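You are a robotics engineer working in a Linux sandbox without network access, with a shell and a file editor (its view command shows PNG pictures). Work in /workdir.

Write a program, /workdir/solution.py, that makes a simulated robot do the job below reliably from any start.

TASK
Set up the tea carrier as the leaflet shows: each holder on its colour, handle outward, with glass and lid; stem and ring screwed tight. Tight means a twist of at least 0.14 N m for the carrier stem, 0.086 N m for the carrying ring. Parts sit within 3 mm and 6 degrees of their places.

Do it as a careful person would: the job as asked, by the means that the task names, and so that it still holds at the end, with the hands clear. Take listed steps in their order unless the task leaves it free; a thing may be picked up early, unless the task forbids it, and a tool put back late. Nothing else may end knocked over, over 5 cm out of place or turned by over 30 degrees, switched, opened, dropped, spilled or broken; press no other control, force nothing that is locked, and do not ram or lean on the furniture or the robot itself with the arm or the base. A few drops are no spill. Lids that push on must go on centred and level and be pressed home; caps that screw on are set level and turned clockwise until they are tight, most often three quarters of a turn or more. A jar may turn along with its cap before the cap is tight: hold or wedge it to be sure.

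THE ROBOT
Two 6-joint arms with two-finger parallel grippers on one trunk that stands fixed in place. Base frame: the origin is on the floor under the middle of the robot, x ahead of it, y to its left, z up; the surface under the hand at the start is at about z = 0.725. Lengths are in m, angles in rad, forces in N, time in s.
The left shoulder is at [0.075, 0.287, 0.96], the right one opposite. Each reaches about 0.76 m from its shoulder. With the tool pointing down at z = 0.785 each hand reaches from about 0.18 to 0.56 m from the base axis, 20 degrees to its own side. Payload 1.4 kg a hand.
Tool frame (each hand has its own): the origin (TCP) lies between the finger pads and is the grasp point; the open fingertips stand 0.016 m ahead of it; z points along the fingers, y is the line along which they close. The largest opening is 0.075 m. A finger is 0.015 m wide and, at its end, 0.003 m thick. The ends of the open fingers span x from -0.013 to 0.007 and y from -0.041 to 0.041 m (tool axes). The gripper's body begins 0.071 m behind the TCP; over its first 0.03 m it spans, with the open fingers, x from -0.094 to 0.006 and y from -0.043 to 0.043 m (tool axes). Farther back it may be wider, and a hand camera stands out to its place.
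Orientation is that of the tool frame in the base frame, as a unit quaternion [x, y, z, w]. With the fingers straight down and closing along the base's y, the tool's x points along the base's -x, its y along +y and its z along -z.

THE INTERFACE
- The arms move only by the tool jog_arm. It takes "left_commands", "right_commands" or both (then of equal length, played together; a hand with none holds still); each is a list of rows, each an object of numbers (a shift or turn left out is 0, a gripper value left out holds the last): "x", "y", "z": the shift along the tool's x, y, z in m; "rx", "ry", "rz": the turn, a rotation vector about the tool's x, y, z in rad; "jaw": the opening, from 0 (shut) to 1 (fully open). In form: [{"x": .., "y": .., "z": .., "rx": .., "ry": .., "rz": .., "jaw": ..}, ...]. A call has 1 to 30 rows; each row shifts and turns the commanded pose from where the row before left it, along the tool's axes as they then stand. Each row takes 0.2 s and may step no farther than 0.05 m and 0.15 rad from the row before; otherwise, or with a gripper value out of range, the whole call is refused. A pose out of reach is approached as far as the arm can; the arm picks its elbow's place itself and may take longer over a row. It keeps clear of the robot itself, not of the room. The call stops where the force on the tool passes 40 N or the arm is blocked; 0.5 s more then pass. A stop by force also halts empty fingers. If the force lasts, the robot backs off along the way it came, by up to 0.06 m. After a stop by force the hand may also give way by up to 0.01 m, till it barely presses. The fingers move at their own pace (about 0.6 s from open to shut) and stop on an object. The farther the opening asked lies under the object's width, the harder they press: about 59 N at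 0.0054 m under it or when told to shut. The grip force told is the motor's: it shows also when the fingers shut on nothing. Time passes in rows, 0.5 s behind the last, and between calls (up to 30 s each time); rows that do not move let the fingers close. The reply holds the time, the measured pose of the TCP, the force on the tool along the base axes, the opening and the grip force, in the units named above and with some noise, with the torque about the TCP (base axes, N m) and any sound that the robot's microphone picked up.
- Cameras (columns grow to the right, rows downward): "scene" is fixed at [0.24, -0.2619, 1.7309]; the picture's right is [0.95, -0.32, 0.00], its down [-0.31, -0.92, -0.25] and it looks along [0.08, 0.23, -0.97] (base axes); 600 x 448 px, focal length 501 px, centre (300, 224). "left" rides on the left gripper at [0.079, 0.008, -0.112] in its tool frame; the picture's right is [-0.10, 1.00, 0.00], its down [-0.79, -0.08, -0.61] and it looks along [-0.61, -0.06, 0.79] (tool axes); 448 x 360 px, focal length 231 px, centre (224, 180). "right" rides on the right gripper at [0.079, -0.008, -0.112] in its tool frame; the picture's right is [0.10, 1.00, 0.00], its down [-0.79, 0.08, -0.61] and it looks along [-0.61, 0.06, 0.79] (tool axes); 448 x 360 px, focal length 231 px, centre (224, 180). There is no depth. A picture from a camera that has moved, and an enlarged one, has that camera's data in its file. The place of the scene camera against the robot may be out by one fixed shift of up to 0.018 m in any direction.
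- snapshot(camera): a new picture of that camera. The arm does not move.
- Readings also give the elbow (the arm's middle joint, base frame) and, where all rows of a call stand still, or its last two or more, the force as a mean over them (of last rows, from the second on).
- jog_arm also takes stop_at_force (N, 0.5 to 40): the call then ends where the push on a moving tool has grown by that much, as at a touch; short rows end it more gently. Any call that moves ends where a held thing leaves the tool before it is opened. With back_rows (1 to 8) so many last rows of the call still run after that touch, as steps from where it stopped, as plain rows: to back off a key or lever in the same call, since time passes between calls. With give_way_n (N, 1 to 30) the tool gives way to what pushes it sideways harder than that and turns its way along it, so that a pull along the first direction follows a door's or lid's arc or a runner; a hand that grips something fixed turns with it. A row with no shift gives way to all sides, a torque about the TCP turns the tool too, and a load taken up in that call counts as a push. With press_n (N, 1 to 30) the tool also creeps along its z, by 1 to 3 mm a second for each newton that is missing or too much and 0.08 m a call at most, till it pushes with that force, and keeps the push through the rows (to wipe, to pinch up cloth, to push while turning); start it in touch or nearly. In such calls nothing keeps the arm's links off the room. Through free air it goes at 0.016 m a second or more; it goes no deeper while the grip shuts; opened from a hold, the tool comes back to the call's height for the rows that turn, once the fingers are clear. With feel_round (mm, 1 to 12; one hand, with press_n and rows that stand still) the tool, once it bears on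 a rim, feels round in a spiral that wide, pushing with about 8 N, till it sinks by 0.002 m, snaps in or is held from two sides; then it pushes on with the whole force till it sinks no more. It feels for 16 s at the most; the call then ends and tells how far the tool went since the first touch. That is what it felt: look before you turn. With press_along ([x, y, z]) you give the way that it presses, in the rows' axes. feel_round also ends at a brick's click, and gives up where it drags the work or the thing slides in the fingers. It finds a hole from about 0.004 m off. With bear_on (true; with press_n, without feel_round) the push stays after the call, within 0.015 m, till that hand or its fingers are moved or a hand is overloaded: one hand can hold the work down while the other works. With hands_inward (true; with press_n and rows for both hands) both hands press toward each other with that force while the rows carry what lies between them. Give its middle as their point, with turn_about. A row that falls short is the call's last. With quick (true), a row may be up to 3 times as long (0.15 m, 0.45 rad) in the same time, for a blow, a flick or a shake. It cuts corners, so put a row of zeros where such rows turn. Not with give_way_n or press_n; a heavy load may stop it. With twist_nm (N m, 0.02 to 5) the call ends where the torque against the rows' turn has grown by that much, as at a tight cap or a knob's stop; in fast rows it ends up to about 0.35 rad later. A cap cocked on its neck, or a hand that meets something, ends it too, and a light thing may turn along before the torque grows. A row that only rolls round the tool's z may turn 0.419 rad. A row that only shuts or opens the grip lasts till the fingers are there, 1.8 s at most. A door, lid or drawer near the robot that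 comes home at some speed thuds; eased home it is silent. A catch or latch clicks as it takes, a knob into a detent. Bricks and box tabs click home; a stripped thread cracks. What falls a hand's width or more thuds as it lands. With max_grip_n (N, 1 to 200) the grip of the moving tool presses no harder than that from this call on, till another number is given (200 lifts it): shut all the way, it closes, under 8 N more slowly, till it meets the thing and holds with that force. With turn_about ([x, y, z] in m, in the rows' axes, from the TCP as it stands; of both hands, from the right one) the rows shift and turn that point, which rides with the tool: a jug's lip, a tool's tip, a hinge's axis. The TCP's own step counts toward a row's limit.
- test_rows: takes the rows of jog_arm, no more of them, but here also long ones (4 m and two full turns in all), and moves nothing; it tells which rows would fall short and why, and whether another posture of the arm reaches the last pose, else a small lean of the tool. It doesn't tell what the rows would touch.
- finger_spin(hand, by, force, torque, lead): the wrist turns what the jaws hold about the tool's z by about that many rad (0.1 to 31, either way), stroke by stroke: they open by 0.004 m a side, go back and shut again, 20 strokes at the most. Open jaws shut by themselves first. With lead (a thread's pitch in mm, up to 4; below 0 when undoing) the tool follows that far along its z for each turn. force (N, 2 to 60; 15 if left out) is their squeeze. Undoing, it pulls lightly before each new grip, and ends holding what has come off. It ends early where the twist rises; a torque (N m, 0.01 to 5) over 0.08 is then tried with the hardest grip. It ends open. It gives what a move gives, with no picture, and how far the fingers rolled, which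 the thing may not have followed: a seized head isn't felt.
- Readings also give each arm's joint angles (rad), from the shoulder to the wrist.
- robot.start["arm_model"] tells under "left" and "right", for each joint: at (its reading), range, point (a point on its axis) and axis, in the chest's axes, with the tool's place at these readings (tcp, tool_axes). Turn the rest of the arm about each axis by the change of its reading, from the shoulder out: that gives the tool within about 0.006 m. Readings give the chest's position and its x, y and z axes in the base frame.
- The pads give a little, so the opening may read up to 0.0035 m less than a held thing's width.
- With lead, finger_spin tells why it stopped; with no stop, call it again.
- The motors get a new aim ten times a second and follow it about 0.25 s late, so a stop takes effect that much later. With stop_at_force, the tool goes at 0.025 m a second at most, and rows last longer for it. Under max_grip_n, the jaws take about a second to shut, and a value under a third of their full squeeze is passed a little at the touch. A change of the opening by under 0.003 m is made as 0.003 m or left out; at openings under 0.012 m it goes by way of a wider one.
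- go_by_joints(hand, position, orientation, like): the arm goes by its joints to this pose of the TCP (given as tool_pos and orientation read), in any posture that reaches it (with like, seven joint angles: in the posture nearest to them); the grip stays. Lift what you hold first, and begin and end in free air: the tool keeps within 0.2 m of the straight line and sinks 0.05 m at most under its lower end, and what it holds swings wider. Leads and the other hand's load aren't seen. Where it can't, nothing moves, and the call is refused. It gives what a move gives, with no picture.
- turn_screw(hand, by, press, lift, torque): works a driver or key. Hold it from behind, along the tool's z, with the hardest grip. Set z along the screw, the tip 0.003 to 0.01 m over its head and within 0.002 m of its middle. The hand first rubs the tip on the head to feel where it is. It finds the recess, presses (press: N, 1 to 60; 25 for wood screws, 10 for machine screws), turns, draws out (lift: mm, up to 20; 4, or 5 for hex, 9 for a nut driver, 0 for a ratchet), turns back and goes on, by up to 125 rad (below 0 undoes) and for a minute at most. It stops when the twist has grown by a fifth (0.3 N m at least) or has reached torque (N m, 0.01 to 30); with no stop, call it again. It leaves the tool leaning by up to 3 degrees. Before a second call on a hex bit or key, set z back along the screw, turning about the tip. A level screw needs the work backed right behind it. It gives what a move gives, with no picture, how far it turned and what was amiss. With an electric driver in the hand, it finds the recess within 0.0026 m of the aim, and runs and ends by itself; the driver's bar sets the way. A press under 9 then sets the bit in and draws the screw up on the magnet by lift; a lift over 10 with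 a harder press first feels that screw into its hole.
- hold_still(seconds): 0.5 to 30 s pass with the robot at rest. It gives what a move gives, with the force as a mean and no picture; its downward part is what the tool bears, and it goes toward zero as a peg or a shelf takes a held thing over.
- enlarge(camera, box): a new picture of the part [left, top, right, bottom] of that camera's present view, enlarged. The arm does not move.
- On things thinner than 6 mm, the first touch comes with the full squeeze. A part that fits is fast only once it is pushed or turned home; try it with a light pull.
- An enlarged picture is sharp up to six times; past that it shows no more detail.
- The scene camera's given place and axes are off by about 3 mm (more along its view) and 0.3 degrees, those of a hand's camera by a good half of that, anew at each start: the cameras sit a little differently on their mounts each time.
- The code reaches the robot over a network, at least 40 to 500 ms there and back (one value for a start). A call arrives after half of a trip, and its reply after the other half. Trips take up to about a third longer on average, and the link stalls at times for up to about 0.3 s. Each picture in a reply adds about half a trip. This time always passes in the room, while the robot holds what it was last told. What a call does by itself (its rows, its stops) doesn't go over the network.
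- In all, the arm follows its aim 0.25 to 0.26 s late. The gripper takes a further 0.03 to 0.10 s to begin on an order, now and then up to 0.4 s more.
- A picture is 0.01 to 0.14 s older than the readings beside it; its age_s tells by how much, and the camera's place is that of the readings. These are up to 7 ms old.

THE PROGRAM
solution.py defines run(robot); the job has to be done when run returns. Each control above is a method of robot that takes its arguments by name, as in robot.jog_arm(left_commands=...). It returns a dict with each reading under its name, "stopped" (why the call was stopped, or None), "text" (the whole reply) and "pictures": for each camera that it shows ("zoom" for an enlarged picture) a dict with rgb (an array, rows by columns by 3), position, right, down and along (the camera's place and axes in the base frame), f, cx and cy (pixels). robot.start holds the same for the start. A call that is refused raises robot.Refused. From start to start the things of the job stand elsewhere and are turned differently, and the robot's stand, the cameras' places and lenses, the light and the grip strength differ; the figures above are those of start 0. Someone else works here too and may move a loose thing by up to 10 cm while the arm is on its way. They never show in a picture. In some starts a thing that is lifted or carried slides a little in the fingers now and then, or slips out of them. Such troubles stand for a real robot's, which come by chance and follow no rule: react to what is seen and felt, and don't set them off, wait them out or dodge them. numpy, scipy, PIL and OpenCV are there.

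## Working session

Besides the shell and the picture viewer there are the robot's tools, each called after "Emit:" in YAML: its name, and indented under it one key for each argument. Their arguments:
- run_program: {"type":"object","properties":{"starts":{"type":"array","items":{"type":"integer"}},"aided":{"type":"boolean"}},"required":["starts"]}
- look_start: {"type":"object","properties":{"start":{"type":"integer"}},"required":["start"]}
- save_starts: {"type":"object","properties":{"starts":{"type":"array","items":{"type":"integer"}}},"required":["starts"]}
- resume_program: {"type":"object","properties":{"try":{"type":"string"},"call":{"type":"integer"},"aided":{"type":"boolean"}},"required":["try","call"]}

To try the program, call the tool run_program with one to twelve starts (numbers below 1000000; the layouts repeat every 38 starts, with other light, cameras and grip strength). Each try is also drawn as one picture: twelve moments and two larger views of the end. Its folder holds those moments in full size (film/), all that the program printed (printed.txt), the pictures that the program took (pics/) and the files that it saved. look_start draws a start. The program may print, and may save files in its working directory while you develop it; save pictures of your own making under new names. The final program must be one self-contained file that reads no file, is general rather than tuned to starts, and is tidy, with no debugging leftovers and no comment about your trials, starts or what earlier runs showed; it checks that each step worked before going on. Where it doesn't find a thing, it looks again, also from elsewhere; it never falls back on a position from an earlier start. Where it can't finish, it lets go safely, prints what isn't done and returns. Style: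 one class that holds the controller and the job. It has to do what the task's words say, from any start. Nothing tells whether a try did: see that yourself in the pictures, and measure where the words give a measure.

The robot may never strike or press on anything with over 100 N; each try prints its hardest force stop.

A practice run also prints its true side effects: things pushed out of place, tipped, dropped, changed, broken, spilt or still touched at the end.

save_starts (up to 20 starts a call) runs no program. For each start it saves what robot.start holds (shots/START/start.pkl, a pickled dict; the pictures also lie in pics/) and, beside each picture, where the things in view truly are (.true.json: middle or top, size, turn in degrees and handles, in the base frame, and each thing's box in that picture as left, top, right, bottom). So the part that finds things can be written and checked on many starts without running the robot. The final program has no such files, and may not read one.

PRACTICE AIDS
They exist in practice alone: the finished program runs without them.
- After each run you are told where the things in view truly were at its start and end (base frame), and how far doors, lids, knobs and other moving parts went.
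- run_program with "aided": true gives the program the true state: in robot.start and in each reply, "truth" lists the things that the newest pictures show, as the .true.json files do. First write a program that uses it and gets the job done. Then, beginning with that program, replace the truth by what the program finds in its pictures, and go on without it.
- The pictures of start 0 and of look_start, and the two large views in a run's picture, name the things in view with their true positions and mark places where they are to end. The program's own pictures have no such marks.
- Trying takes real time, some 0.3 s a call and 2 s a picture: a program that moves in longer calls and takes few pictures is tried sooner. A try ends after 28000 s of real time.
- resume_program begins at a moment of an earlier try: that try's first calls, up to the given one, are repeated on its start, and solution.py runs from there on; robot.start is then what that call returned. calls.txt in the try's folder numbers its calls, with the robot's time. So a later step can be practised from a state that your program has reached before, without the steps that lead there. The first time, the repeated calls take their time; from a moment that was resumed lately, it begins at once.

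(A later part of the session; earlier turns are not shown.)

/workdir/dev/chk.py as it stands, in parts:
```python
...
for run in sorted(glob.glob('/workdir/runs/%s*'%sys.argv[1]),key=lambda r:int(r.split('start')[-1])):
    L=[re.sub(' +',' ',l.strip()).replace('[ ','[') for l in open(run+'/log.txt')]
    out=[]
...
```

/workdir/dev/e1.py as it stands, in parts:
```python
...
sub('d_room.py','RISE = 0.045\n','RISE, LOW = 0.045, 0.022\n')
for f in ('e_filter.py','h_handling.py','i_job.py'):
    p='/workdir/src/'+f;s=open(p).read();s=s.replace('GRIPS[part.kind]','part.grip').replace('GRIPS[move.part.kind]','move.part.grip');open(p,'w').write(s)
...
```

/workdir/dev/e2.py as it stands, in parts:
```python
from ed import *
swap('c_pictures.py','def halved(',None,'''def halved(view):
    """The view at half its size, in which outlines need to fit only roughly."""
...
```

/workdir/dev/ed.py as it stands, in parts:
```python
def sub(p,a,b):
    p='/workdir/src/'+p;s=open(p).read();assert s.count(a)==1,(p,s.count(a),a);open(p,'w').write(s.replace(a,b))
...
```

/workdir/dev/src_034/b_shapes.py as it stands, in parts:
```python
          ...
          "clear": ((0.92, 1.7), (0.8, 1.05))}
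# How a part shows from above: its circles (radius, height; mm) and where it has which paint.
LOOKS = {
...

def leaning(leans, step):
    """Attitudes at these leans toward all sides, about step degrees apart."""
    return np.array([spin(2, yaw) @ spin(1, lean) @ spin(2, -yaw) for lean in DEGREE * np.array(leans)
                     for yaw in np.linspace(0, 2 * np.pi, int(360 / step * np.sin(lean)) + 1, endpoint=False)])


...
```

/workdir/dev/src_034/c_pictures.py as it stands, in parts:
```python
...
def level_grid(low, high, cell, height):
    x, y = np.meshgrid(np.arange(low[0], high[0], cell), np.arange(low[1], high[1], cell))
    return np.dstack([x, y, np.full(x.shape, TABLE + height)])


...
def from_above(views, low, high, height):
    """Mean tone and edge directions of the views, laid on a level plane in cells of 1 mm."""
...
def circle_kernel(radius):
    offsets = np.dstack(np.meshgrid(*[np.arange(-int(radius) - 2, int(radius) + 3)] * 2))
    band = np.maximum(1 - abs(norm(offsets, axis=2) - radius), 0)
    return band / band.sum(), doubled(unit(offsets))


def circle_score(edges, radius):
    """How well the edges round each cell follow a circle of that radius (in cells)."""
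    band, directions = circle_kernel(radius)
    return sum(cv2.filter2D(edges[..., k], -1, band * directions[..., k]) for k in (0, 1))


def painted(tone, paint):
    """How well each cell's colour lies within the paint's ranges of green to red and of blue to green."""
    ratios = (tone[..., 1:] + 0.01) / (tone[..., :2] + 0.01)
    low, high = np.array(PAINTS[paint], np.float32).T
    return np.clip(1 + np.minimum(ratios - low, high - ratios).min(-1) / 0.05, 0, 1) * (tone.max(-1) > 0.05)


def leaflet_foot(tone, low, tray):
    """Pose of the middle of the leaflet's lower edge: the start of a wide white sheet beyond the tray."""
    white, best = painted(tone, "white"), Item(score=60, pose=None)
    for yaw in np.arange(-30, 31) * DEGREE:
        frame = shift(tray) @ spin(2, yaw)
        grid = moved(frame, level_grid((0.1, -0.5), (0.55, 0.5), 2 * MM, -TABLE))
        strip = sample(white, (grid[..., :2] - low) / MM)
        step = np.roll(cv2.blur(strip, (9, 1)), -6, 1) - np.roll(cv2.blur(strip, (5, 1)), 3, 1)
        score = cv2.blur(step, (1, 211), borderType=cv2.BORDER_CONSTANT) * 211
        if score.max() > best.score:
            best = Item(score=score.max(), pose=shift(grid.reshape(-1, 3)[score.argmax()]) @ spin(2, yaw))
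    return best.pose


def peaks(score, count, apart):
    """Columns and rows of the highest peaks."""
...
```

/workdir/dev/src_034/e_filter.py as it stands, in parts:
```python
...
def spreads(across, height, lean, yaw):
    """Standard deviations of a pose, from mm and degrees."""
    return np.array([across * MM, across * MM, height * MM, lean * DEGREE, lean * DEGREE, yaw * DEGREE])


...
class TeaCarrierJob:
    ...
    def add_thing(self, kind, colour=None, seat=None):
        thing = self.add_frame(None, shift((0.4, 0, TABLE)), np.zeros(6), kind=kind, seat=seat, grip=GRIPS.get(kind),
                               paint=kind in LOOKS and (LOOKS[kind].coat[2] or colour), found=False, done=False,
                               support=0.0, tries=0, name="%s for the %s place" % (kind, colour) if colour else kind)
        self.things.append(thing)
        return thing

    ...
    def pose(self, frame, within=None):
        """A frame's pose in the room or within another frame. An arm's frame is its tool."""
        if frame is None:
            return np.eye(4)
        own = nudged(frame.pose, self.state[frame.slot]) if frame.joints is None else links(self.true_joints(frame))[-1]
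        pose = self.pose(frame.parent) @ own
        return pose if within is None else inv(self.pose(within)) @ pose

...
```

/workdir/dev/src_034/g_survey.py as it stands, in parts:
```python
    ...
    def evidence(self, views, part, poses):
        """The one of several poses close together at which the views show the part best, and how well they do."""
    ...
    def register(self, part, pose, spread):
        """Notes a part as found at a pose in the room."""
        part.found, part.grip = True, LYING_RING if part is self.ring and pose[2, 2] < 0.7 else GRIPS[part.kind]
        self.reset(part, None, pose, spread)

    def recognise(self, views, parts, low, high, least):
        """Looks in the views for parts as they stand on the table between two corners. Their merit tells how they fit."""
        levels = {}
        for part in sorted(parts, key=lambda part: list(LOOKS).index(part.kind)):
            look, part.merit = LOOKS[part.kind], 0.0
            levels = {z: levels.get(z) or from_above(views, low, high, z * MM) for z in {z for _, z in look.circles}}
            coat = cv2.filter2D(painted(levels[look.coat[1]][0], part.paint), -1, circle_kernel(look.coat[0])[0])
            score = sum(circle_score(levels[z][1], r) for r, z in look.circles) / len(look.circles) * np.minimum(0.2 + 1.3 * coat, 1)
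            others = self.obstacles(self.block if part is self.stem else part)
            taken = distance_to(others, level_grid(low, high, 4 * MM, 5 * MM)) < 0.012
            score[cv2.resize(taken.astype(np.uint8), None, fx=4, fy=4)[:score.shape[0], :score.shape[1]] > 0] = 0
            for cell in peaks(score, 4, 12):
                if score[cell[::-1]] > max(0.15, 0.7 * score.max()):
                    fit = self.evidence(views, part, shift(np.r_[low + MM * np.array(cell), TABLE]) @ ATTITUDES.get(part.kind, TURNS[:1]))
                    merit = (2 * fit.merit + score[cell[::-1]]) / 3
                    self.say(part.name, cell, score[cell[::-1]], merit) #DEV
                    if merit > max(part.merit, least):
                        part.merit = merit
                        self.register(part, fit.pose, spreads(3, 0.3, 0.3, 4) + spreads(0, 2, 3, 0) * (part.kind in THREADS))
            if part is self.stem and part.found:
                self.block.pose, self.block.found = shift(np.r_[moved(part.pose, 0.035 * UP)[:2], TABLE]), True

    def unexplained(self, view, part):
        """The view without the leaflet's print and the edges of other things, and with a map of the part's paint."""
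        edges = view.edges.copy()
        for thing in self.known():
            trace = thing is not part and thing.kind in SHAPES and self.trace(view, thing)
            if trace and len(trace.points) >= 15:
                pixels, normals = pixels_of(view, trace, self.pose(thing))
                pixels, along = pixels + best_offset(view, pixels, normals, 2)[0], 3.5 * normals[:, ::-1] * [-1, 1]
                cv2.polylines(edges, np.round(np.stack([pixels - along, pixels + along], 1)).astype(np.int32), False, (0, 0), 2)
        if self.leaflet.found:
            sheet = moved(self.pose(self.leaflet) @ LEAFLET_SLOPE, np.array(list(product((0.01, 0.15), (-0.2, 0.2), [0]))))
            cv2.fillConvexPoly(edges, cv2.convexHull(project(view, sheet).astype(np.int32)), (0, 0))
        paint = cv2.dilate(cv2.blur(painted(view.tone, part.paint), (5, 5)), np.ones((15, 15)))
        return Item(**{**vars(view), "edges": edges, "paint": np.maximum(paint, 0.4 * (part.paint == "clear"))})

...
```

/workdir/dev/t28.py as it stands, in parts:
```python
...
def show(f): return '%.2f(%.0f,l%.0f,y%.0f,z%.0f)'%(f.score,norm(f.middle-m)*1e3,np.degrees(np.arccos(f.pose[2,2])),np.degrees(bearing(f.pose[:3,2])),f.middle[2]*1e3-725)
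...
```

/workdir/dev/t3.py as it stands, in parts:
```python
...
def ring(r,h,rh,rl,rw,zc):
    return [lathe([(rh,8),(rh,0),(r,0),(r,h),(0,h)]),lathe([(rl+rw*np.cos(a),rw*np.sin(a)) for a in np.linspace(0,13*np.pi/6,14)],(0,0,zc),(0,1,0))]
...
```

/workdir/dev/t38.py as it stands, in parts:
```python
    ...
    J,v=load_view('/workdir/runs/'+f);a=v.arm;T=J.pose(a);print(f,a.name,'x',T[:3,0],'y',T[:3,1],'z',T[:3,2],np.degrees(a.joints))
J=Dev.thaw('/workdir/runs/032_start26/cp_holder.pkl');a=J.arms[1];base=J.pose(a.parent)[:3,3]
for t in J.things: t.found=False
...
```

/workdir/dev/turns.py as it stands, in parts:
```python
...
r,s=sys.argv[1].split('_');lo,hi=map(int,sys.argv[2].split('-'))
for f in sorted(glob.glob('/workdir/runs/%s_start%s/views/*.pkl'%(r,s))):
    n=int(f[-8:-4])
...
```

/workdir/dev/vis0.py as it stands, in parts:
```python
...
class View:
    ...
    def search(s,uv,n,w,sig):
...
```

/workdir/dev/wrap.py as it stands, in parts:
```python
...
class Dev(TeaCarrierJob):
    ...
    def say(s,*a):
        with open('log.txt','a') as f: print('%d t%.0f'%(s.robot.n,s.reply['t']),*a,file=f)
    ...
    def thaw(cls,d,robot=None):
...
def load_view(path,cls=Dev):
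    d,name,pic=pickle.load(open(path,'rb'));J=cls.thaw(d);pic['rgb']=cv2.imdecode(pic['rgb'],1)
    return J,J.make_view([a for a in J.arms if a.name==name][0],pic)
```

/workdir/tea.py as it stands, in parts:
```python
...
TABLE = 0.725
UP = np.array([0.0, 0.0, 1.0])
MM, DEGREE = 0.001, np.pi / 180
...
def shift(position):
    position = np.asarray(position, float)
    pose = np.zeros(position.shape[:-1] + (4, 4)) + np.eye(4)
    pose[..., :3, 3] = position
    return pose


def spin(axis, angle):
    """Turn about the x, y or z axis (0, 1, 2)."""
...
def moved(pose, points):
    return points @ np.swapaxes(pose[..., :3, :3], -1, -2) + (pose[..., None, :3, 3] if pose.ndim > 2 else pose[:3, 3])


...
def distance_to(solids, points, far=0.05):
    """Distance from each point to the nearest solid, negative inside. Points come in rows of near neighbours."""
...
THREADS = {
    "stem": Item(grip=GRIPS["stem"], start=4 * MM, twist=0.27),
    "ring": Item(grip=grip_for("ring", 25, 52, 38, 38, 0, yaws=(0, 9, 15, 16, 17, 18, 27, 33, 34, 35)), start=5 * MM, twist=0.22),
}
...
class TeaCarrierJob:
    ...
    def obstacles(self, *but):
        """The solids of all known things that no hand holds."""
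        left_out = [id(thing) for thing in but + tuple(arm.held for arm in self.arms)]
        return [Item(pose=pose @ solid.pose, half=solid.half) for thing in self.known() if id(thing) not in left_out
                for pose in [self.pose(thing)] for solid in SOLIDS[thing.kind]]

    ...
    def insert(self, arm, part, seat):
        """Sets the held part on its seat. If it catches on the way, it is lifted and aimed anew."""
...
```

View /workdir/dev/m.png

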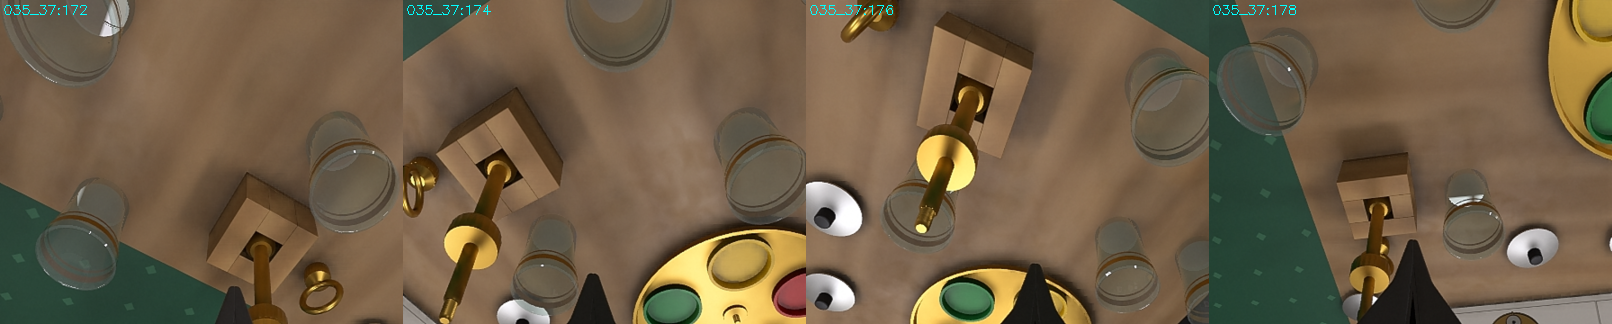

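```bash
cd /workdir && python - <<'E'
import sys
sys.path.insert(0,'dev')
from ed import *
s=open('src/b_shapes.py').read()
a=s.index('# How a part shows from above');b=s.index('def leaning(')
new='''# The paint of each kind of part; a holder has that of its place.
COATS = {"glass": "clear", "lid": "white", "stem": "yellow", "bowl": "white", "cover": "copper", "ring": "yellow"}
# How well an outline must lie on the edges of a close picture, and of several views if the part has fallen.
LEAST_SUPPORT = dict(tray=0.28, holder=0.25, glass=0.2, lid=0.3, stem=0.28, bowl=0.28, cover=0.28, ring=0.2)
LEAST_FALLEN = dict(holder=0.46, glass=0.35, lid=0.5, stem=0.42, bowl=0.48, cover=0.48, ring=0.48)

TURNS = spin(2, np.arange(0, 360, 6) * DEGREE)
LEANS = np.array([spin(0, a) @ spin(1, b) for a, b in product(np.linspace(-5, 5, 5) * DEGREE, repeat=2)])
LYING = shift(6.3 * MM * UP) @ spin(1, 102.6 * DEGREE) @ spin(2, np.pi / 2) @ shift(-0.033 * UP)


def look_of(kind, circles, painted_circle, attitudes=TURNS[:1]):
    """How a part shows from above, by circles (radius, height; mm), and how it may rest under their middle."""
    return Item(kind=kind, circles=circles, painted_circle=painted_circle, attitudes=attitudes)


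LOOKS = [
    look_of("bowl", [(28, 30), (24.9, 30), (7.5, 23), (4.4, 23)], (26, 30)),
    look_of("holder", [(24, 36), (22.2, 36)], (14, 36), TURNS),
    look_of("cover", [(29, 8), (10, 20), (4.5, 20)], (19, 8)),
    look_of("lid", [(27, 8), (27, 8), (6.9, 23)], (19, 8)),
    look_of("stem", [(11.5, 36), (9.8, 31)], (5, 36), shift(0.04 * UP) @ LEANS @ shift(-0.035 * UP)),
    look_of("glass", [(25.4, 78), (24.8, 70), (24.1, 64), (23.6, 59), (19, 0)], (10, 0)),
    look_of("ring", [(18.9, 8), (13.1, 8)], (16, 8), TURNS[::2] @ LYING),
    look_of("ring", [(11, 13), (11, 1)], (8, 13), TURNS[:30]),
]


'''
open('src/b_shapes.py','w').write(s[:a]+new+s[b:])
sub('e_filter.py','paint=kind in LOOKS and (LOOKS[kind].coat[2] or colour), found=False, done=False,\n                               support=0.0, tries=0, name=','paint=COATS.get(kind, colour), found=False, done=False, support=0.0, tries=0,\n                               name=')
s=open('src/g_survey.py').read()
a=s.index('    def recognise(');b=s.index('    def unexplained(')
new='''    def recognise(self, views, parts, low, high, least):
        """Looks for parts as they stand on the table between two corners. Their merit tells how well they show."""
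        levels = {}
        for part in parts:
            part.merit = 0.0
        for look, part in ((look, part) for look in LOOKS for part in parts if part.kind == look.kind):
            levels = {z: levels.get(z) or from_above(views, low, high, z * MM) for z in {z for _, z in look.circles}}
            score = look_score(look, levels, part.paint)
            others = self.obstacles(self.block if part is self.stem else part)
            taken = distance_to(others, level_grid(low, high, 4 * MM, 5 * MM)) < 0.012
            score[cv2.resize(taken.astype(np.uint8), None, fx=4, fy=4)[:score.shape[0], :score.shape[1]] > 0] = 0
            for cell in peaks(score, 4, 12):
                if score[cell[::-1]] > max(0.15, 0.7 * score.max()):
                    fit = self.evidence(views, part, shift(np.r_[low + MM * np.array(cell), TABLE]) @ look.attitudes)
                    merit = (2 * fit.merit + score[cell[::-1]]) / 3
                    self.say(part.name, len(look.attitudes), cell, score[cell[::-1]], merit) #DEV
                    if merit > max(part.merit, least):
                        part.merit = merit
                        self.register(part, fit.pose, spreads(3, *((2.3, 3.3) if part.kind in THREADS else (0.3, 0.3)), 4))
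            if part is self.stem and part.found:
                self.block.pose, self.block.found = shift(np.r_[moved(part.pose, 0.035 * UP)[:2], TABLE]), True

'''
new=new.replace('''                        self.register(part, fit.pose, spreads(3, *((2.3, 3.3) if part.kind in THREADS else (0.3, 0.3)), 4))
''','''                        spread = spreads(3, 2.3, 3.3, 4) if part.kind in THREADS else spreads(3, 0.3, 0.3, 4)
                        self.register(part, fit.pose, spread)
''')
open('src/g_survey.py','w').write(s[:a]+new+s[b:])
sub('c_pictures.py','def leaflet_foot(','''def look_score(look, levels, paint):
    """How much each cell looks like the middle of a part. Levels holds the table from above, by height."""
    radius, height = look.painted_circle
    coat = cv2.filter2D(painted(levels[height][0], paint), -1, circle_kernel(radius)[0])
    return np.mean([circle_score(levels[z][1], r) for r, z in look.circles], 0) * np.minimum(0.2 + 1.3 * coat, 1)


def leaflet_foot(''')
E
python dev/build.py; cat > dev/surv.py <<'E'
"ring candidates in the saved surveys"
import sys,glob,re
sys.path.insert(0,'/workdir/dev')
from wrap import *
for r in sys.argv[1:]:
    run='/workdir/runs/'+r.replace('_','_start');L=open(run+'/log.txt').read()
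    end=int(re.search(r'(\d+) t\d+ CHECKPOINT holder',L)[1]);beg=max(int(n) for n in re.findall(r'follow (\d+)',L) if int(n)<end)
    V=[load_view(f) for f in sorted(glob.glob(run+'/views/*.pkl')) if beg<int(f[-8:-4])<=end]
    J=Dev.thaw(run+'/cp_holder.pkl');out=[];J.say=lambda *a:out.append(a[2:])
    was=J.ring.found,J.pose(J.ring)[:3,3]*1e3;J.ring.found=False
    J.recognise([v for _,v in V],[J.ring],np.array([0.1,-0.6]),np.array([0.86,0.6]),0.3)
    print(r,len(V),'was',was[0],was[1].round(),'now',(J.pose(J.ring)[:3,3]*1e3).round(),'%.2f'%J.ring.merit,' '.join('%s %.2f/%.2f'%o for o in out),flush=True)
E
python dev/surv.py 035_37 035_28 035_31 035_30; awk 'length>120 && !/#DEV/ {print FILENAME": "$0}' src/*.py | cut -c1-175
```

```text
035_37 24 was False [400.   0. 725.] now [597. 286. 725.] 0.31 (757, 93) 0.22/0.22 (430, 283) 0.22/0.29 (758, 58) 0.21/0.23 (759, 75) 0.20/0.21 (463, 886) 0.37/0.29 (477, 887) 0.37/0.31 (497, 886) 0.36/0.31 (512, 886) 0.33/0.30
035_28 24 was True [ 666. -405.  738.] now [ 666. -405.  738.] 0.61 (569, 227) 0.47/0.61 (496, 875) 0.43/0.34 (511, 874) 0.37/0.32 (567, 226) 0.31/0.27
035_31 24 was True [ 537. -296.  738.] now [ 537. -296.  738.] 0.72 (427, 273) 0.82/0.72 (434, 297) 0.43/0.32 (422, 268) 0.43/0.32 (181, 953) 0.31/0.25
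035_30 24 was True [ 620. -273.  738.] now [ 620. -273.  738.] 0.63 (510, 296) 0.70/0.63 (518, 325) 0.37/0.23 (520, 301) 0.35/0.20 (511, 293) 0.30/0.24
src/b_shapes.py:         facing = np.outer(reach * np.cos(angle - toward) - r, normal[i:i + 2, 0]) + normal[i:i + 2, 1] * (eye[2] - z) > 0
src/c_pictures.py:     field = cv2.warpAffine(view.edges, np.c_[np.eye(2), reach - low], (high - low + 2 * reach + 1).tolist(), flags=cv2.INTER_NEAREST)
src/c_pictures.py:             first, last = np.maximum([columns.min() - 1, rows.min() - 1], 0) * 10, np.minimum(np.array([columns.max() + 1, rows.max() + 1]) * 10, size)
src/c_pictures.py:             tone, free = (cv2.warpPerspective(image, warp, (last - first).tolist(), flags=cv2.INTER_LINEAR | cv2.WARP_INVERSE_MAP)
src/c_pictures.py:     edges, free, paint = (cv2.resize(image, None, fx=0.5, fy=0.5, interpolation=cv2.INTER_AREA) for image in (view.edges, view.free, view.paint))
src/c_pictures.py:         return best(scan(views, kind, np.array([nudged(fit.pose, np.r_[0, 0, 0, turn]) for turn in turns]), fit.middle, reach, taken))
src/c_pictures.py:     rough = [scan(small, kind, FALLS.get(kind, TUMBLED), tile, 0.046, taken) for tile in tiles if paint_at(small, tile + cube).max() > 0.3]
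src/d_room.py:     "ring": Item(grip=grip_for("ring", 25, 52, 38, 38, 0, yaws=(0, 9, 15, 16, 17, 18, 27, 33, 34, 35)), start=5 * MM, twist=0.22),
src/d_room.py:     tools = np.array([pointing(yaw, 5 * DEGREE + tilt) @ spin(2, roll) for yaw, tilt, roll in product(yaws, tilts, rolls)])
src/e_filter.py:                     slot=self.add_unknowns(JOINT_ERRORS.ravel()), joints=None, play=np.zeros(6), held=None, parked=False, snags=[])
src/e_filter.py:             seen = self.match(view, things, ROUGH if count else FINE, self.guess(view, things[0]) if count > 1 else state)
src/e_filter.py:                                  state=self.state, covariance=self.covariance, supports=[thing.support for thing in things]))
src/f_moving.py:         tools = [nudged(self.pose(arm), np.r_[0, 0, 0, lean * heading(now[0] - np.pi / 2)]) for lean in np.arange(0, 0.5, 0.01)]
src/f_moving.py:         return joints[range(len(heights)), (self.slack(arm, joints) > min(self.slack(arm, now), 0) - 0.005).argmax(1)][1:]
src/f_moving.py:         last = np.argmax(np.minimum(self.clearance(arm, rows, opening, self.obstacles(), arm.held), 0.012) + high_enough)
src/f_moving.py:         aside, height = np.array(list(product(np.linspace(-0.06, 0.06, 7), np.arange(LOW, max(heights.max(), 0.11) + 0.04, 0.013)))).T
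src/f_moving.py:             best = min(best, judged(ways[count] if count < len(ways) else best.stations + bend), key=lambda way: way.cost)
src/f_moving.py:         yaw, tilt, distance = np.array(list(product(toward + np.linspace(-1.8, 1.8, 13), np.arange(-0.45, 1, 0.15), distances))).T
src/f_moving.py:         return Item(joints=joints[keep], tools=tools[keep], sight=sight[keep], slant=np.arccos(-sight[keep, 2]), distance=distance[keep])
src/g_survey.py:         cost = options.slant + 0.3 * abs(options.joints[:, 5]) + 3 * options.distance + 99 * (options.tools[:, 0, 3] > 0.5)
src/g_survey.py:         for x, y in [self.pose(self.tray)[:2, 3], (0.28, 0), (0.52, 0), (0.4, -0.2), (0.4, 0.2), (0.25, -0.2), (0.25, 0.2)]:
src/g_survey.py:             apart -= 2 * np.maximum(apart - 0.4 - 0.4 * good, 0) + 9 * (options.tools[:, 0, 3] > 0.5) + 9 * (options.slant > 0.8)
src/g_survey.py:                 cv2.polylines(edges, np.round(np.stack([pixels - along, pixels + along], 1)).astype(np.int32), False, (0, 0), 2)
src/g_survey.py:             sheet = moved(self.pose(self.leaflet) @ LEAFLET_SLOPE, np.array(list(product((0.01, 0.15), (-0.2, 0.2), [0]))))
src/g_survey.py:         near = [part for part in self.parts if part.found and not part.done and norm(self.pose(part)[:3, 3] - point) < 0.09]
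src/g_survey.py:         for spots in ([np.r_[last[:2], TABLE], seat], product((0.25, 0.42, 0.59, 0.75), np.linspace(-0.45, 0.45, 6), [TABLE])):
src/h_handling.py:         return self.grasp_costs(arm, part, tools, grip.wide, RISE) + np.where(slope < 0.3, grip.costs + (slope / 0.12) ** 2, np.inf)
src/h_handling.py:                 places = [self.grasp_costs(arm, part, goals[0] @ grip.poses, grip.wide, RISE)[TURNED] for arm in self.arms]
src/h_handling.py:                 onward = np.min([(place + grip.costs + seat.min(0)).min((1, 2)) for place, seat in zip(places, seats)], 0)
src/h_handling.py:             places = [self.grasp_costs(arm, part, (ways @ pose)[:, None] @ grip.poses[level], grip.wide, RISE) for arm in self.arms]
src/h_handling.py:             onward = (np.min(places, 0) + unfit).min(1) + 99 * (distance_to(self.obstacles(part), moved(ways, corners)).min(1) < 0.012)
src/h_handling.py:                 moves.append(Item(cost=total.min(), part=part, arm=arm, grasp=grip.poses[level][grasp], goal=ways[turn] @ pose, sort="relay"))
src/h_handling.py:                     onward = min(30, *(self.pick_costs(hand, part, shift(0.85 * way) @ pose).min() for hand in self.arms))
src/h_handling.py:                 if min(move.cost for move in moves) > max(bearable, 25 * (part is self.stem)) and not self.on_thread(part):
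src/h_handling.py:             path = self.true_joints(arm, aim @ self.pose(arm, frame)) + np.outer(shares, hop) + np.outer(np.maximum(2 * shares - 1, 0), more)
src/h_handling.py:         points = np.vstack([moved(self.pose(thing), surface_points(SOLIDS[thing.kind])) for thing in things] + list(more))
src/h_handling.py:             if part.found and part.parent is None and part is not self.stem and norm((pose - self.pose(arm))[:2, 3]) < 0.2:
src/h_handling.py:                 if plain and len(self.trace(view, part).points) > 80 and self.evidence([view], part, [pose]).merit < 0.22:
src/h_handling.py:         self.travel(arm, self.true_joints(arm, self.pose(self.tray) @ shift((depth + 0.02) * UP) @ seat @ self.pose(arm, part)))
src/h_handling.py:             path = self.true_joints(arm, tray @ spin(2, np.linspace(0, -step, 4)[1:] * DEGREE) @ self.pose(arm, self.tray))
src/h_handling.py:             cramped = self.slack(arm, path).min() < 0 or self.clearance(arm, path, arm.opening, obstacles).min() < 3 * MM
src/h_handling.py:         tools = np.array([pose @ spin(2, yaws[0] + share * change[6]) @ nudged(start, share * change[:6]) for share in shares])
src/h_handling.py:             self.reset(part, self.tray, shift(self.pose(part, self.tray)[2, 3] * UP) @ spin(2, yaw), spreads(0.3, 1, 1, 8))
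src/i_job.py:             self.insert(arm, part, shift(THREADS[part.kind].start * UP) @ move.goal if part.kind in THREADS else move.goal)
src/i_job.py:         """Looks at the tray from several sides: judges the parts of a kind anew, and checks that the others are there."""
src/i_job.py:                 self.set_down(arm, part, goals[0, np.argmin(costs + 10 * norm((goals - self.pose(part))[..., :2, 3], axis=-1))])
```

```bash
cd /workdir; ls; wc -l src/*.py; cat dev/build.py; cat dev/ed.py; cat dev/surv.py
```

```text
__pycache__
clean.py
dev
pics
runs
shots
solution.py
src
start0
tea.py
   138 src/a_geometry.py
   131 src/b_shapes.py
   233 src/c_pictures.py
   132 src/d_room.py
   254 src/e_filter.py
   203 src/f_moving.py
   163 src/g_survey.py
   404 src/h_handling.py
   151 src/i_job.py
     3 src/z_end.py
  1812 total
import glob,re
s=''.join(open(f).read() for f in sorted(glob.glob('/workdir/src/*.py')))
open('/workdir/tea.py','w').write(s)
c=''.join(l for l in s.splitlines(True) if not l.rstrip().endswith('#DEV'))
assert 'DEV' not in c and 'self.say' not in c
compile(c,'clean','exec');open('/workdir/clean.py','w').write(c)
def sub(p,a,b):
    p='/workdir/src/'+p;s=open(p).read();assert s.count(a)==1,(p,s.count(a),a);open(p,'w').write(s.replace(a,b))
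def swap(p,a,b,new):
    "replace from marker a up to (not including) marker b"
    p='/workdir/src/'+p;s=open(p).read();i=s.index(a);j=s.index(b,i+1) if b else len(s);open(p,'w').write(s[:i]+new+s[j:])
"ring candidates in the saved surveys"
import sys,glob,re
sys.path.insert(0,'/workdir/dev')
from wrap import *
for r in sys.argv[1:]:
    run='/workdir/runs/'+r.replace('_','_start');L=open(run+'/log.txt').read()
    end=int(re.search(r'(\d+) t\d+ CHECKPOINT holder',L)[1]);beg=max(int(n) for n in re.findall(r'follow (\d+)',L) if int(n)<end)
    V=[load_view(f) for f in sorted(glob.glob(run+'/views/*.pkl')) if beg<int(f[-8:-4])<=end]
    J=Dev.thaw(run+'/cp_holder.pkl');out=[];J.say=lambda *a:out.append(a[2:])
    was=J.ring.found,J.pose(J.ring)[:3,3]*1e3;J.ring.found=False
    J.recognise([v for _,v in V],[J.ring],np.array([0.1,-0.6]),np.array([0.86,0.6]),0.3)
    print(r,len(V),'was',was[0],was[1].round(),'now',(J.pose(J.ring)[:3,3]*1e3).round(),'%.2f'%J.ring.merit,' '.join('%s %.2f/%.2f'%o for o in out),flush=True)
```

```bash
cd /workdir; cat src/a_geometry.py src/b_shapes.py
```

```text
"""Sets up the tea carrier as its leaflet shows, with the hand cameras as the only eyes.

One Kalman filter estimates the errors of both arms together with the pose of every part. Each
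picture corrects it by matching the parts' outlines. Poses are 4 x 4 matrices, lengths are in m.
"""
from functools import partial
from itertools import product
from types import SimpleNamespace as Item

import traceback #DEV
import cv2
import numpy as np
from numpy.linalg import inv, norm
from scipy.linalg import block_diag
from scipy.spatial import Delaunay
from scipy.spatial.transform import Rotation

TABLE = 0.725
UP = np.array([0.0, 0.0, 1.0])
MM, DEGREE = 0.001, np.pi / 180


# ---------------------------------------------------------------- poses

def unit(vector):
    return vector / np.maximum(norm(vector, axis=-1, keepdims=True), 1e-12)


def wrap(angle):
    return (angle + np.pi) % (2 * np.pi) - np.pi


def heading(angle):
    return np.stack([np.cos(angle), np.sin(angle), 0 * angle], -1)


def bearing(vector):
    return np.arctan2(vector[..., 1], vector[..., 0])


def shift(position):
    position = np.asarray(position, float)
    pose = np.zeros(position.shape[:-1] + (4, 4)) + np.eye(4)
    pose[..., :3, 3] = position
    return pose


def spin(axis, angle):
    """Turn about the x, y or z axis (0, 1, 2)."""
    pose = np.zeros(np.shape(angle) + (4, 4)) + np.eye(4)
    i, j = (axis + 1) % 3, (axis + 2) % 3
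    pose[..., i, i] = pose[..., j, j] = np.cos(angle)
    pose[..., j, i], pose[..., i, j] = np.sin(angle), -np.sin(angle)
    return pose


def nudged(pose, change):
    """The pose shifted by change[:3] and turned about its own origin by change[3:]."""
    pose = pose.copy()
    pose[:3, 3] += change[:3]
    pose[:3, :3] = cv2.Rodrigues(np.array(change[3:], float))[0] @ pose[:3, :3]
    return pose


def change_between(start, end):
    return np.r_[end[:3, 3] - start[:3, 3], Rotation.from_matrix(end[:3, :3] @ start[:3, :3].T).as_rotvec()]


def aligned(axis):
    """The least turn that takes z to the axis."""
    side = np.cross(UP, axis)
    return nudged(np.eye(4), np.r_[0, 0, 0, unit(side) * np.arctan2(norm(side), axis[2])])


def moved(pose, points):
    return points @ np.swapaxes(pose[..., :3, :3], -1, -2) + (pose[..., None, :3, 3] if pose.ndim > 2 else pose[:3, 3])


def pointing(yaw, tilt):
    """Tool with its fingers down, tilted toward the heading yaw. The pads stay upright."""
    return spin(2, yaw) @ spin(1, np.pi - tilt)


# ---------------------------------------------------------------- arm

SHOULDERS = {"left": (0.06, 0.3, 0.96), "right": (0.06, -0.3, 0.96)}
JOINT_AXES = [2, 1, 1, 1, 0, 2]
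JOINT_OFFSETS = shift([(0, 0, 0), (0.02, 0, 0), (0, 0, 0.264), (0.245, 0, 0.06), (0, 0, -0.074), (0, 0, 0)])
WRIST_TO_TOOL = shift((-0.044, 0, -0.1663)) @ pointing(0, 0)
JOINT_LOW = np.array([-2.0, -1.536, -1.2, -3.106, -1.536, -2.059])
JOINT_HIGH = np.array([2.0, 2.059, 1.483, -0.035, 1.536, 2.059])
LINK_WEIGHTS = np.array([0.0, 14.0, 10.0, 4.5, 4.0, 7.0])


def links(joints):
    """Poses of the six links and the tool, from the shoulder."""
    chain = [np.eye(4)]
    for k, axis in enumerate(JOINT_AXES):
        chain.append(chain[-1] @ JOINT_OFFSETS[k] @ spin(axis, joints[..., k]))
    return np.stack(chain[1:] + [chain[-1] @ WRIST_TO_TOOL], -3)


def joints_for(tool):
    """Joint angles for tool poses. Beyond reach the elbow comes out straight."""
    wrist = tool @ inv(WRIST_TO_TOOL)
    swing = bearing(wrist[..., :3, 3])
    wrist = spin(2, -swing) @ wrist
    pitch = np.arctan2(wrist[..., 0, 2], wrist[..., 2, 2])
    out = wrist[..., 0, 3] - 0.02 + 0.074 * np.sin(pitch)
    up = wrist[..., 2, 3] + 0.074 * np.cos(pitch)
    upper, fore = 0.264, np.hypot(0.245, 0.06)
    bend = np.arccos(np.clip((out ** 2 + up ** 2 - upper ** 2 - fore ** 2) / (2 * upper * fore), -1, 1))
    shoulder = np.arctan2(out, up) - np.arctan2(fore * np.sin(bend), upper + fore * np.cos(bend))
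    elbow = bend - np.arctan2(0.245, 0.06)
    return np.stack([swing, shoulder, elbow, pitch - shoulder - elbow, -np.arcsin(np.clip(wrist[..., 1, 2], -1, 1)),
                     np.arctan2(wrist[..., 1, 0], wrist[..., 1, 1])], -1)


def joint_twists(chain):
    axes = chain[range(6), :3, JOINT_AXES]
    return np.c_[np.cross(chain[:6, :3, 3], axes), axes].T


def gravity_torques(joints):
    chain = links(joints)
    middles = (chain[:6, :3, 3] + chain[1:, :3, 3]) / 2
    loads = np.c_[np.tile(-UP, (6, 1)), np.cross(middles, -UP)] * LINK_WEIGHTS[:, None]
    return np.triu(joint_twists(chain).T @ loads.T).sum(1)


def gripper_hulls(opening):
    """Corners of both fingers and of the gripper's body, in the tool frame."""
    side = MM * np.array([(7, 3, 16), (-13, 3, 16), (7, 20, -60), (-40, 12, -25), (-60, 17, -45), (-94, 12, -60)])
    finger = np.vstack([side * [1, 0, 1], side]) + [0, opening / 2, 0]
    half = max(0.045, opening / 2 + 0.021)
    return [finger, finger * [1, -1, 1], np.array(list(product((-0.094, 0.008), (-half, half), (-0.1, -0.06))))]


# ---------------------------------------------------------------- parts

def lathe(profile, at=(0, 0, 0), axis=UP, lines=(), clear=False):
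    """A turned body. The profile is (radius, height) in mm, with the solid on its left."""
    profile = MM * np.array(profile, float)
    step = np.diff(profile, axis=0)
    return Item(profile=profile, normal=unit(np.c_[step[:, 1], -step[:, 0]]), lines=lines, clear=clear,
                pose=shift(MM * np.array(at)) @ aligned(np.array(axis, float)))


def wire(points, radius):
    points = np.array(points, float)
    return [lathe([(radius, 0), (radius, norm(b - a))], a, unit(b - a)) for a, b in zip(points, points[1:])]


COLOURS = ("red", "yellow", "green", "blue", "white")
SOCKETS = spin(2, np.arange(5) * 0.4 * np.pi) @ shift((0.066, 0, 0))
# The leaflet's order, and how high over the table each part sits in the end (mm).
SEAT_HEIGHTS = {"holder": 4.3, "glass": 8.2, "lid": 80, "stem": 8.2, "bowl": 133.2, "cover": 158.2, "ring": 178.2}
SOCKET = [(29, 3), (29, 4), (29, 12), (26, 12), (26, 4.3), (0, 4.3)]
LOOP = [(15.95 + 2.83 * np.cos(a), 2.83 * np.sin(a)) for a in np.linspace(0, 13 * np.pi / 6, 14)]
SHAPES = {
    "tray": [lathe([(0, 0), (102, 0), (103.9, 12), (100.8, 12), (99, 4), (11.9, 4), (11.9, 8.2), (3, 8.2), (3, 16.6),
                    (1.9, 17.6), (0, 17.6)])] + [lathe(SOCKET, at / MM, lines=(1,)) for at in SOCKETS[:, :3, 3]],
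    "holder": [lathe([(0, 0), (22.3, 0), (24, 1.7), (24, 36), (22.2, 36), (22.2, 2), (0, 2)])]
    + wire([(24, 0, 32), (37, 0, 32), (40, 0, 28.5), (39.5, 0, 19.5), (24, 0, 11.3)], 2),
    "glass": [lathe([(0, 0), (19.4, 0), (20.8, 40), (23.5, 58), (23.7, 60.1), (24.1, 64.1), (24.8, 70), (25.4, 78.1),
                     (0, 78.1)], lines=(3, 4, 5, 6), clear=True)],
    "lid": [lathe([(0, 0), (18, 0), (19, 6.2), (27, 6.2), (27, 8.2), (17, 11.2), (6.9, 13.5), (6.9, 25.5), (5.4, 27),
                   (0, 27)])],
    "bowl": [lathe([(0, 0), (24, 0), (28, 4), (28, 20.1), (28, 25), (28, 30), (24.9, 30), (24.9, 4), (7.5, 4),
                    (7.5, 23.1), (4.4, 23.1), (4.4, 0)], lines=(3, 4))],
    "cover": [lathe([(0, 0), (23, 0), (24, 5), (29, 5), (29, 8), (10, 8), (10, 20), (4.5, 20), (4.5, 0)])],
    "stem": [lathe([(0, 0), (10.9, 0), (10.9, 11.4), (10.9, 31.6), (8, 36), (5.4, 36), (5.4, 112), (14, 112),
                    (14, 125), (3.95, 125), (3.95, 166.6), (3, 168), (3, 179), (2, 180), (0, 180)])],
    "block": [lathe([(11.5, 0), (28, 0), (28, 36), (11.5, 36), (11.5, 0)])],
    "ring": [lathe([(3.2, 8), (3.2, 1), (4.2, 0), (11, 0), (11, 12.8), (5.8, 17.8), (0, 17.8)], lines=(2,)),
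             lathe(LOOP, (0, 0, 33), (0, 1, 0))],
}

PAINTS = {"red": ((0, 0.62), (0, 9)), "yellow": ((0.75, 0.97), (0, 0.76)), "green": ((1.15, 99), (0, 0.9)),
          "blue": ((0.9, 99), (1.2, 9)), "white": ((0.94, 1.08), (0.92, 1.08)), "copper": ((0.55, 0.83), (0.6, 0.92)),
          "clear": ((0.92, 1.7), (0.8, 1.05))}
# The paint of each kind of part; a holder has that of its place.
COATS = {"glass": "clear", "lid": "white", "stem": "yellow", "bowl": "white", "cover": "copper", "ring": "yellow"}
# How well an outline must lie on the edges of a close picture, and of several views if the part has fallen.
LEAST_SUPPORT = dict(tray=0.28, holder=0.25, glass=0.2, lid=0.3, stem=0.28, bowl=0.28, cover=0.28, ring=0.2)
LEAST_FALLEN = dict(holder=0.46, glass=0.35, lid=0.5, stem=0.42, bowl=0.48, cover=0.48, ring=0.48)

TURNS = spin(2, np.arange(0, 360, 6) * DEGREE)
LEANS = np.array([spin(0, a) @ spin(1, b) for a, b in product(np.linspace(-5, 5, 5) * DEGREE, repeat=2)])
LYING = shift(6.3 * MM * UP) @ spin(1, 102.6 * DEGREE) @ spin(2, np.pi / 2) @ shift(-0.033 * UP)


def look_of(kind, circles, painted_circle, attitudes=TURNS[:1]):
    """How a part shows from above, by circles (radius, height; mm), and how it may rest under their middle."""
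    return Item(kind=kind, circles=circles, painted_circle=painted_circle, attitudes=attitudes)


LOOKS = [
    look_of("bowl", [(28, 30), (24.9, 30), (7.5, 23), (4.4, 23)], (26, 30)),
    look_of("holder", [(24, 36), (22.2, 36)], (14, 36), TURNS),
    look_of("cover", [(29, 8), (10, 20), (4.5, 20)], (19, 8)),
    look_of("lid", [(27, 8), (27, 8), (6.9, 23)], (19, 8)),
    look_of("stem", [(11.5, 36), (9.8, 31)], (5, 36), shift(0.04 * UP) @ LEANS @ shift(-0.035 * UP)),
    look_of("glass", [(25.4, 78), (24.8, 70), (24.1, 64), (23.6, 59), (19, 0)], (10, 0)),
    look_of("ring", [(18.9, 8), (13.1, 8)], (16, 8), TURNS[::2] @ LYING),
    look_of("ring", [(11, 13), (11, 1)], (8, 13), TURNS[:30]),
]


def leaning(leans, step):
    """Attitudes at these leans toward all sides, about step degrees apart."""
    return np.array([spin(2, yaw) @ spin(1, lean) @ spin(2, -yaw) for lean in DEGREE * np.array(leans)
                     for yaw in np.linspace(0, 2 * np.pi, int(360 / step * np.sin(lean)) + 1, endpoint=False)])


# The attitudes in which a part is sought after a fall. Long ones that lie on their side take finer steps.
TUMBLED = leaning((0, 12, 25, 40, 56, 74, 90, 105), 14)
FALLS = {
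    "glass": np.r_[TUMBLED, leaning([85.6], 5)],
    "stem": np.r_[TUMBLED[:7], leaning((80, 88.4), 2.5)],
    "ring": np.r_[(TUMBLED[:7, None] @ TURNS[::4] @ LYING).reshape(-1, 4, 4), TURNS[:30:2]],
}


def outline(body, eye, spacing):
    """Points and tangents of a turned body's corners and contours, seen from eye."""
    eye = moved(inv(body.pose), eye)
    reach, toward = norm(eye[:2]), bearing(eye)
    profile, normal = body.profile, body.normal
    points, tangents = [np.zeros((0, 3))], [np.zeros((0, 3))]
    for i, (r, z) in enumerate(profile[1:-1]):
        angle = np.linspace(0, 2 * np.pi, int(np.clip(2 * np.pi * r / spacing, 12, 120)), endpoint=False)
        facing = np.outer(reach * np.cos(angle - toward) - r, normal[i:i + 2, 0]) + normal[i:i + 2, 1] * (eye[2] - z) > 0
        marked = normal[i] @ normal[i + 1] < 0.6 or i + 1 in body.lines
        angle = angle[(facing[:, 0] != facing[:, 1]) | (marked & (facing[:, 0] | (body.clear and i + 1 in body.lines)))]
        points.append(r * heading(angle) + z * UP)
        tangents.append(heading(angle + np.pi / 2))
    for start, end, (out, up) in zip(profile, profile[1:], normal):
        cosine = (start[0] - up * (eye[2] - start[1]) / max(out, 0.3)) / max(reach, 1e-6)
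        if out > 0.3 and norm(end - start) > 2.5 * MM and abs(cosine) < 1:
            count = int(np.ceil(norm(end - start) / spacing))
            r, z = (start + np.outer((np.arange(count) + 0.5) / count, end - start)).T
            for angle in (toward + np.arccos(cosine), toward - np.arccos(cosine)):
                points.append(np.outer(r, heading(angle)) + np.outer(z, UP))
                tangents.append(np.tile(out * UP - up * heading(angle), (count, 1)))
    return moved(body.pose, np.vstack(points)), np.vstack(tangents) @ body.pose[:3, :3].T


def hidden_by(body, points, eye):
    """Which of the points the turned body hides from eye."""
    start = moved(inv(body.pose), points)[:, None]
    way = unit(moved(inv(body.pose), eye) - start)
    (r0, z0), (dr, dz) = body.profile[:-1].T, np.diff(body.profile, axis=0).T
    rise = np.where(abs(way[..., 2]) < 1e-4, 1e-4, way[..., 2])
    first, onward = (z0 - start[..., 2]) / rise, np.where(abs(dz) < 1e-7, 1e-7, dz) / rise
    base, drift = start[..., :2] + first[..., None] * way[..., :2], onward[..., None] * way[..., :2]
    a, b, c = (drift ** 2).sum(-1) - dr ** 2, (base * drift).sum(-1) - r0 * dr, (base ** 2).sum(-1) - r0 ** 2
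    square = b * b - a * c
    share = (np.multiply.outer([-1, 1], np.sqrt(np.maximum(square, 0))) - b) / np.where(a == 0, 1e-18, a)
    return ((square > 0) & (share >= 0) & (share <= 1) & (first + share * onward > 0.6 * MM)).any((0, 2))


def may_hide(body, points, eye):
    """Whether the body comes near the line from any of the points to eye."""
    low, high = body.profile.min(0), body.profile.max(0)
    middle = moved(body.pose, UP * (low[1] + high[1]) / 2) - eye
    return norm(np.cross(unit(points - eye), middle), axis=1).min() < np.hypot(high[0], (high[1] - low[1]) / 2) + 0.01
```

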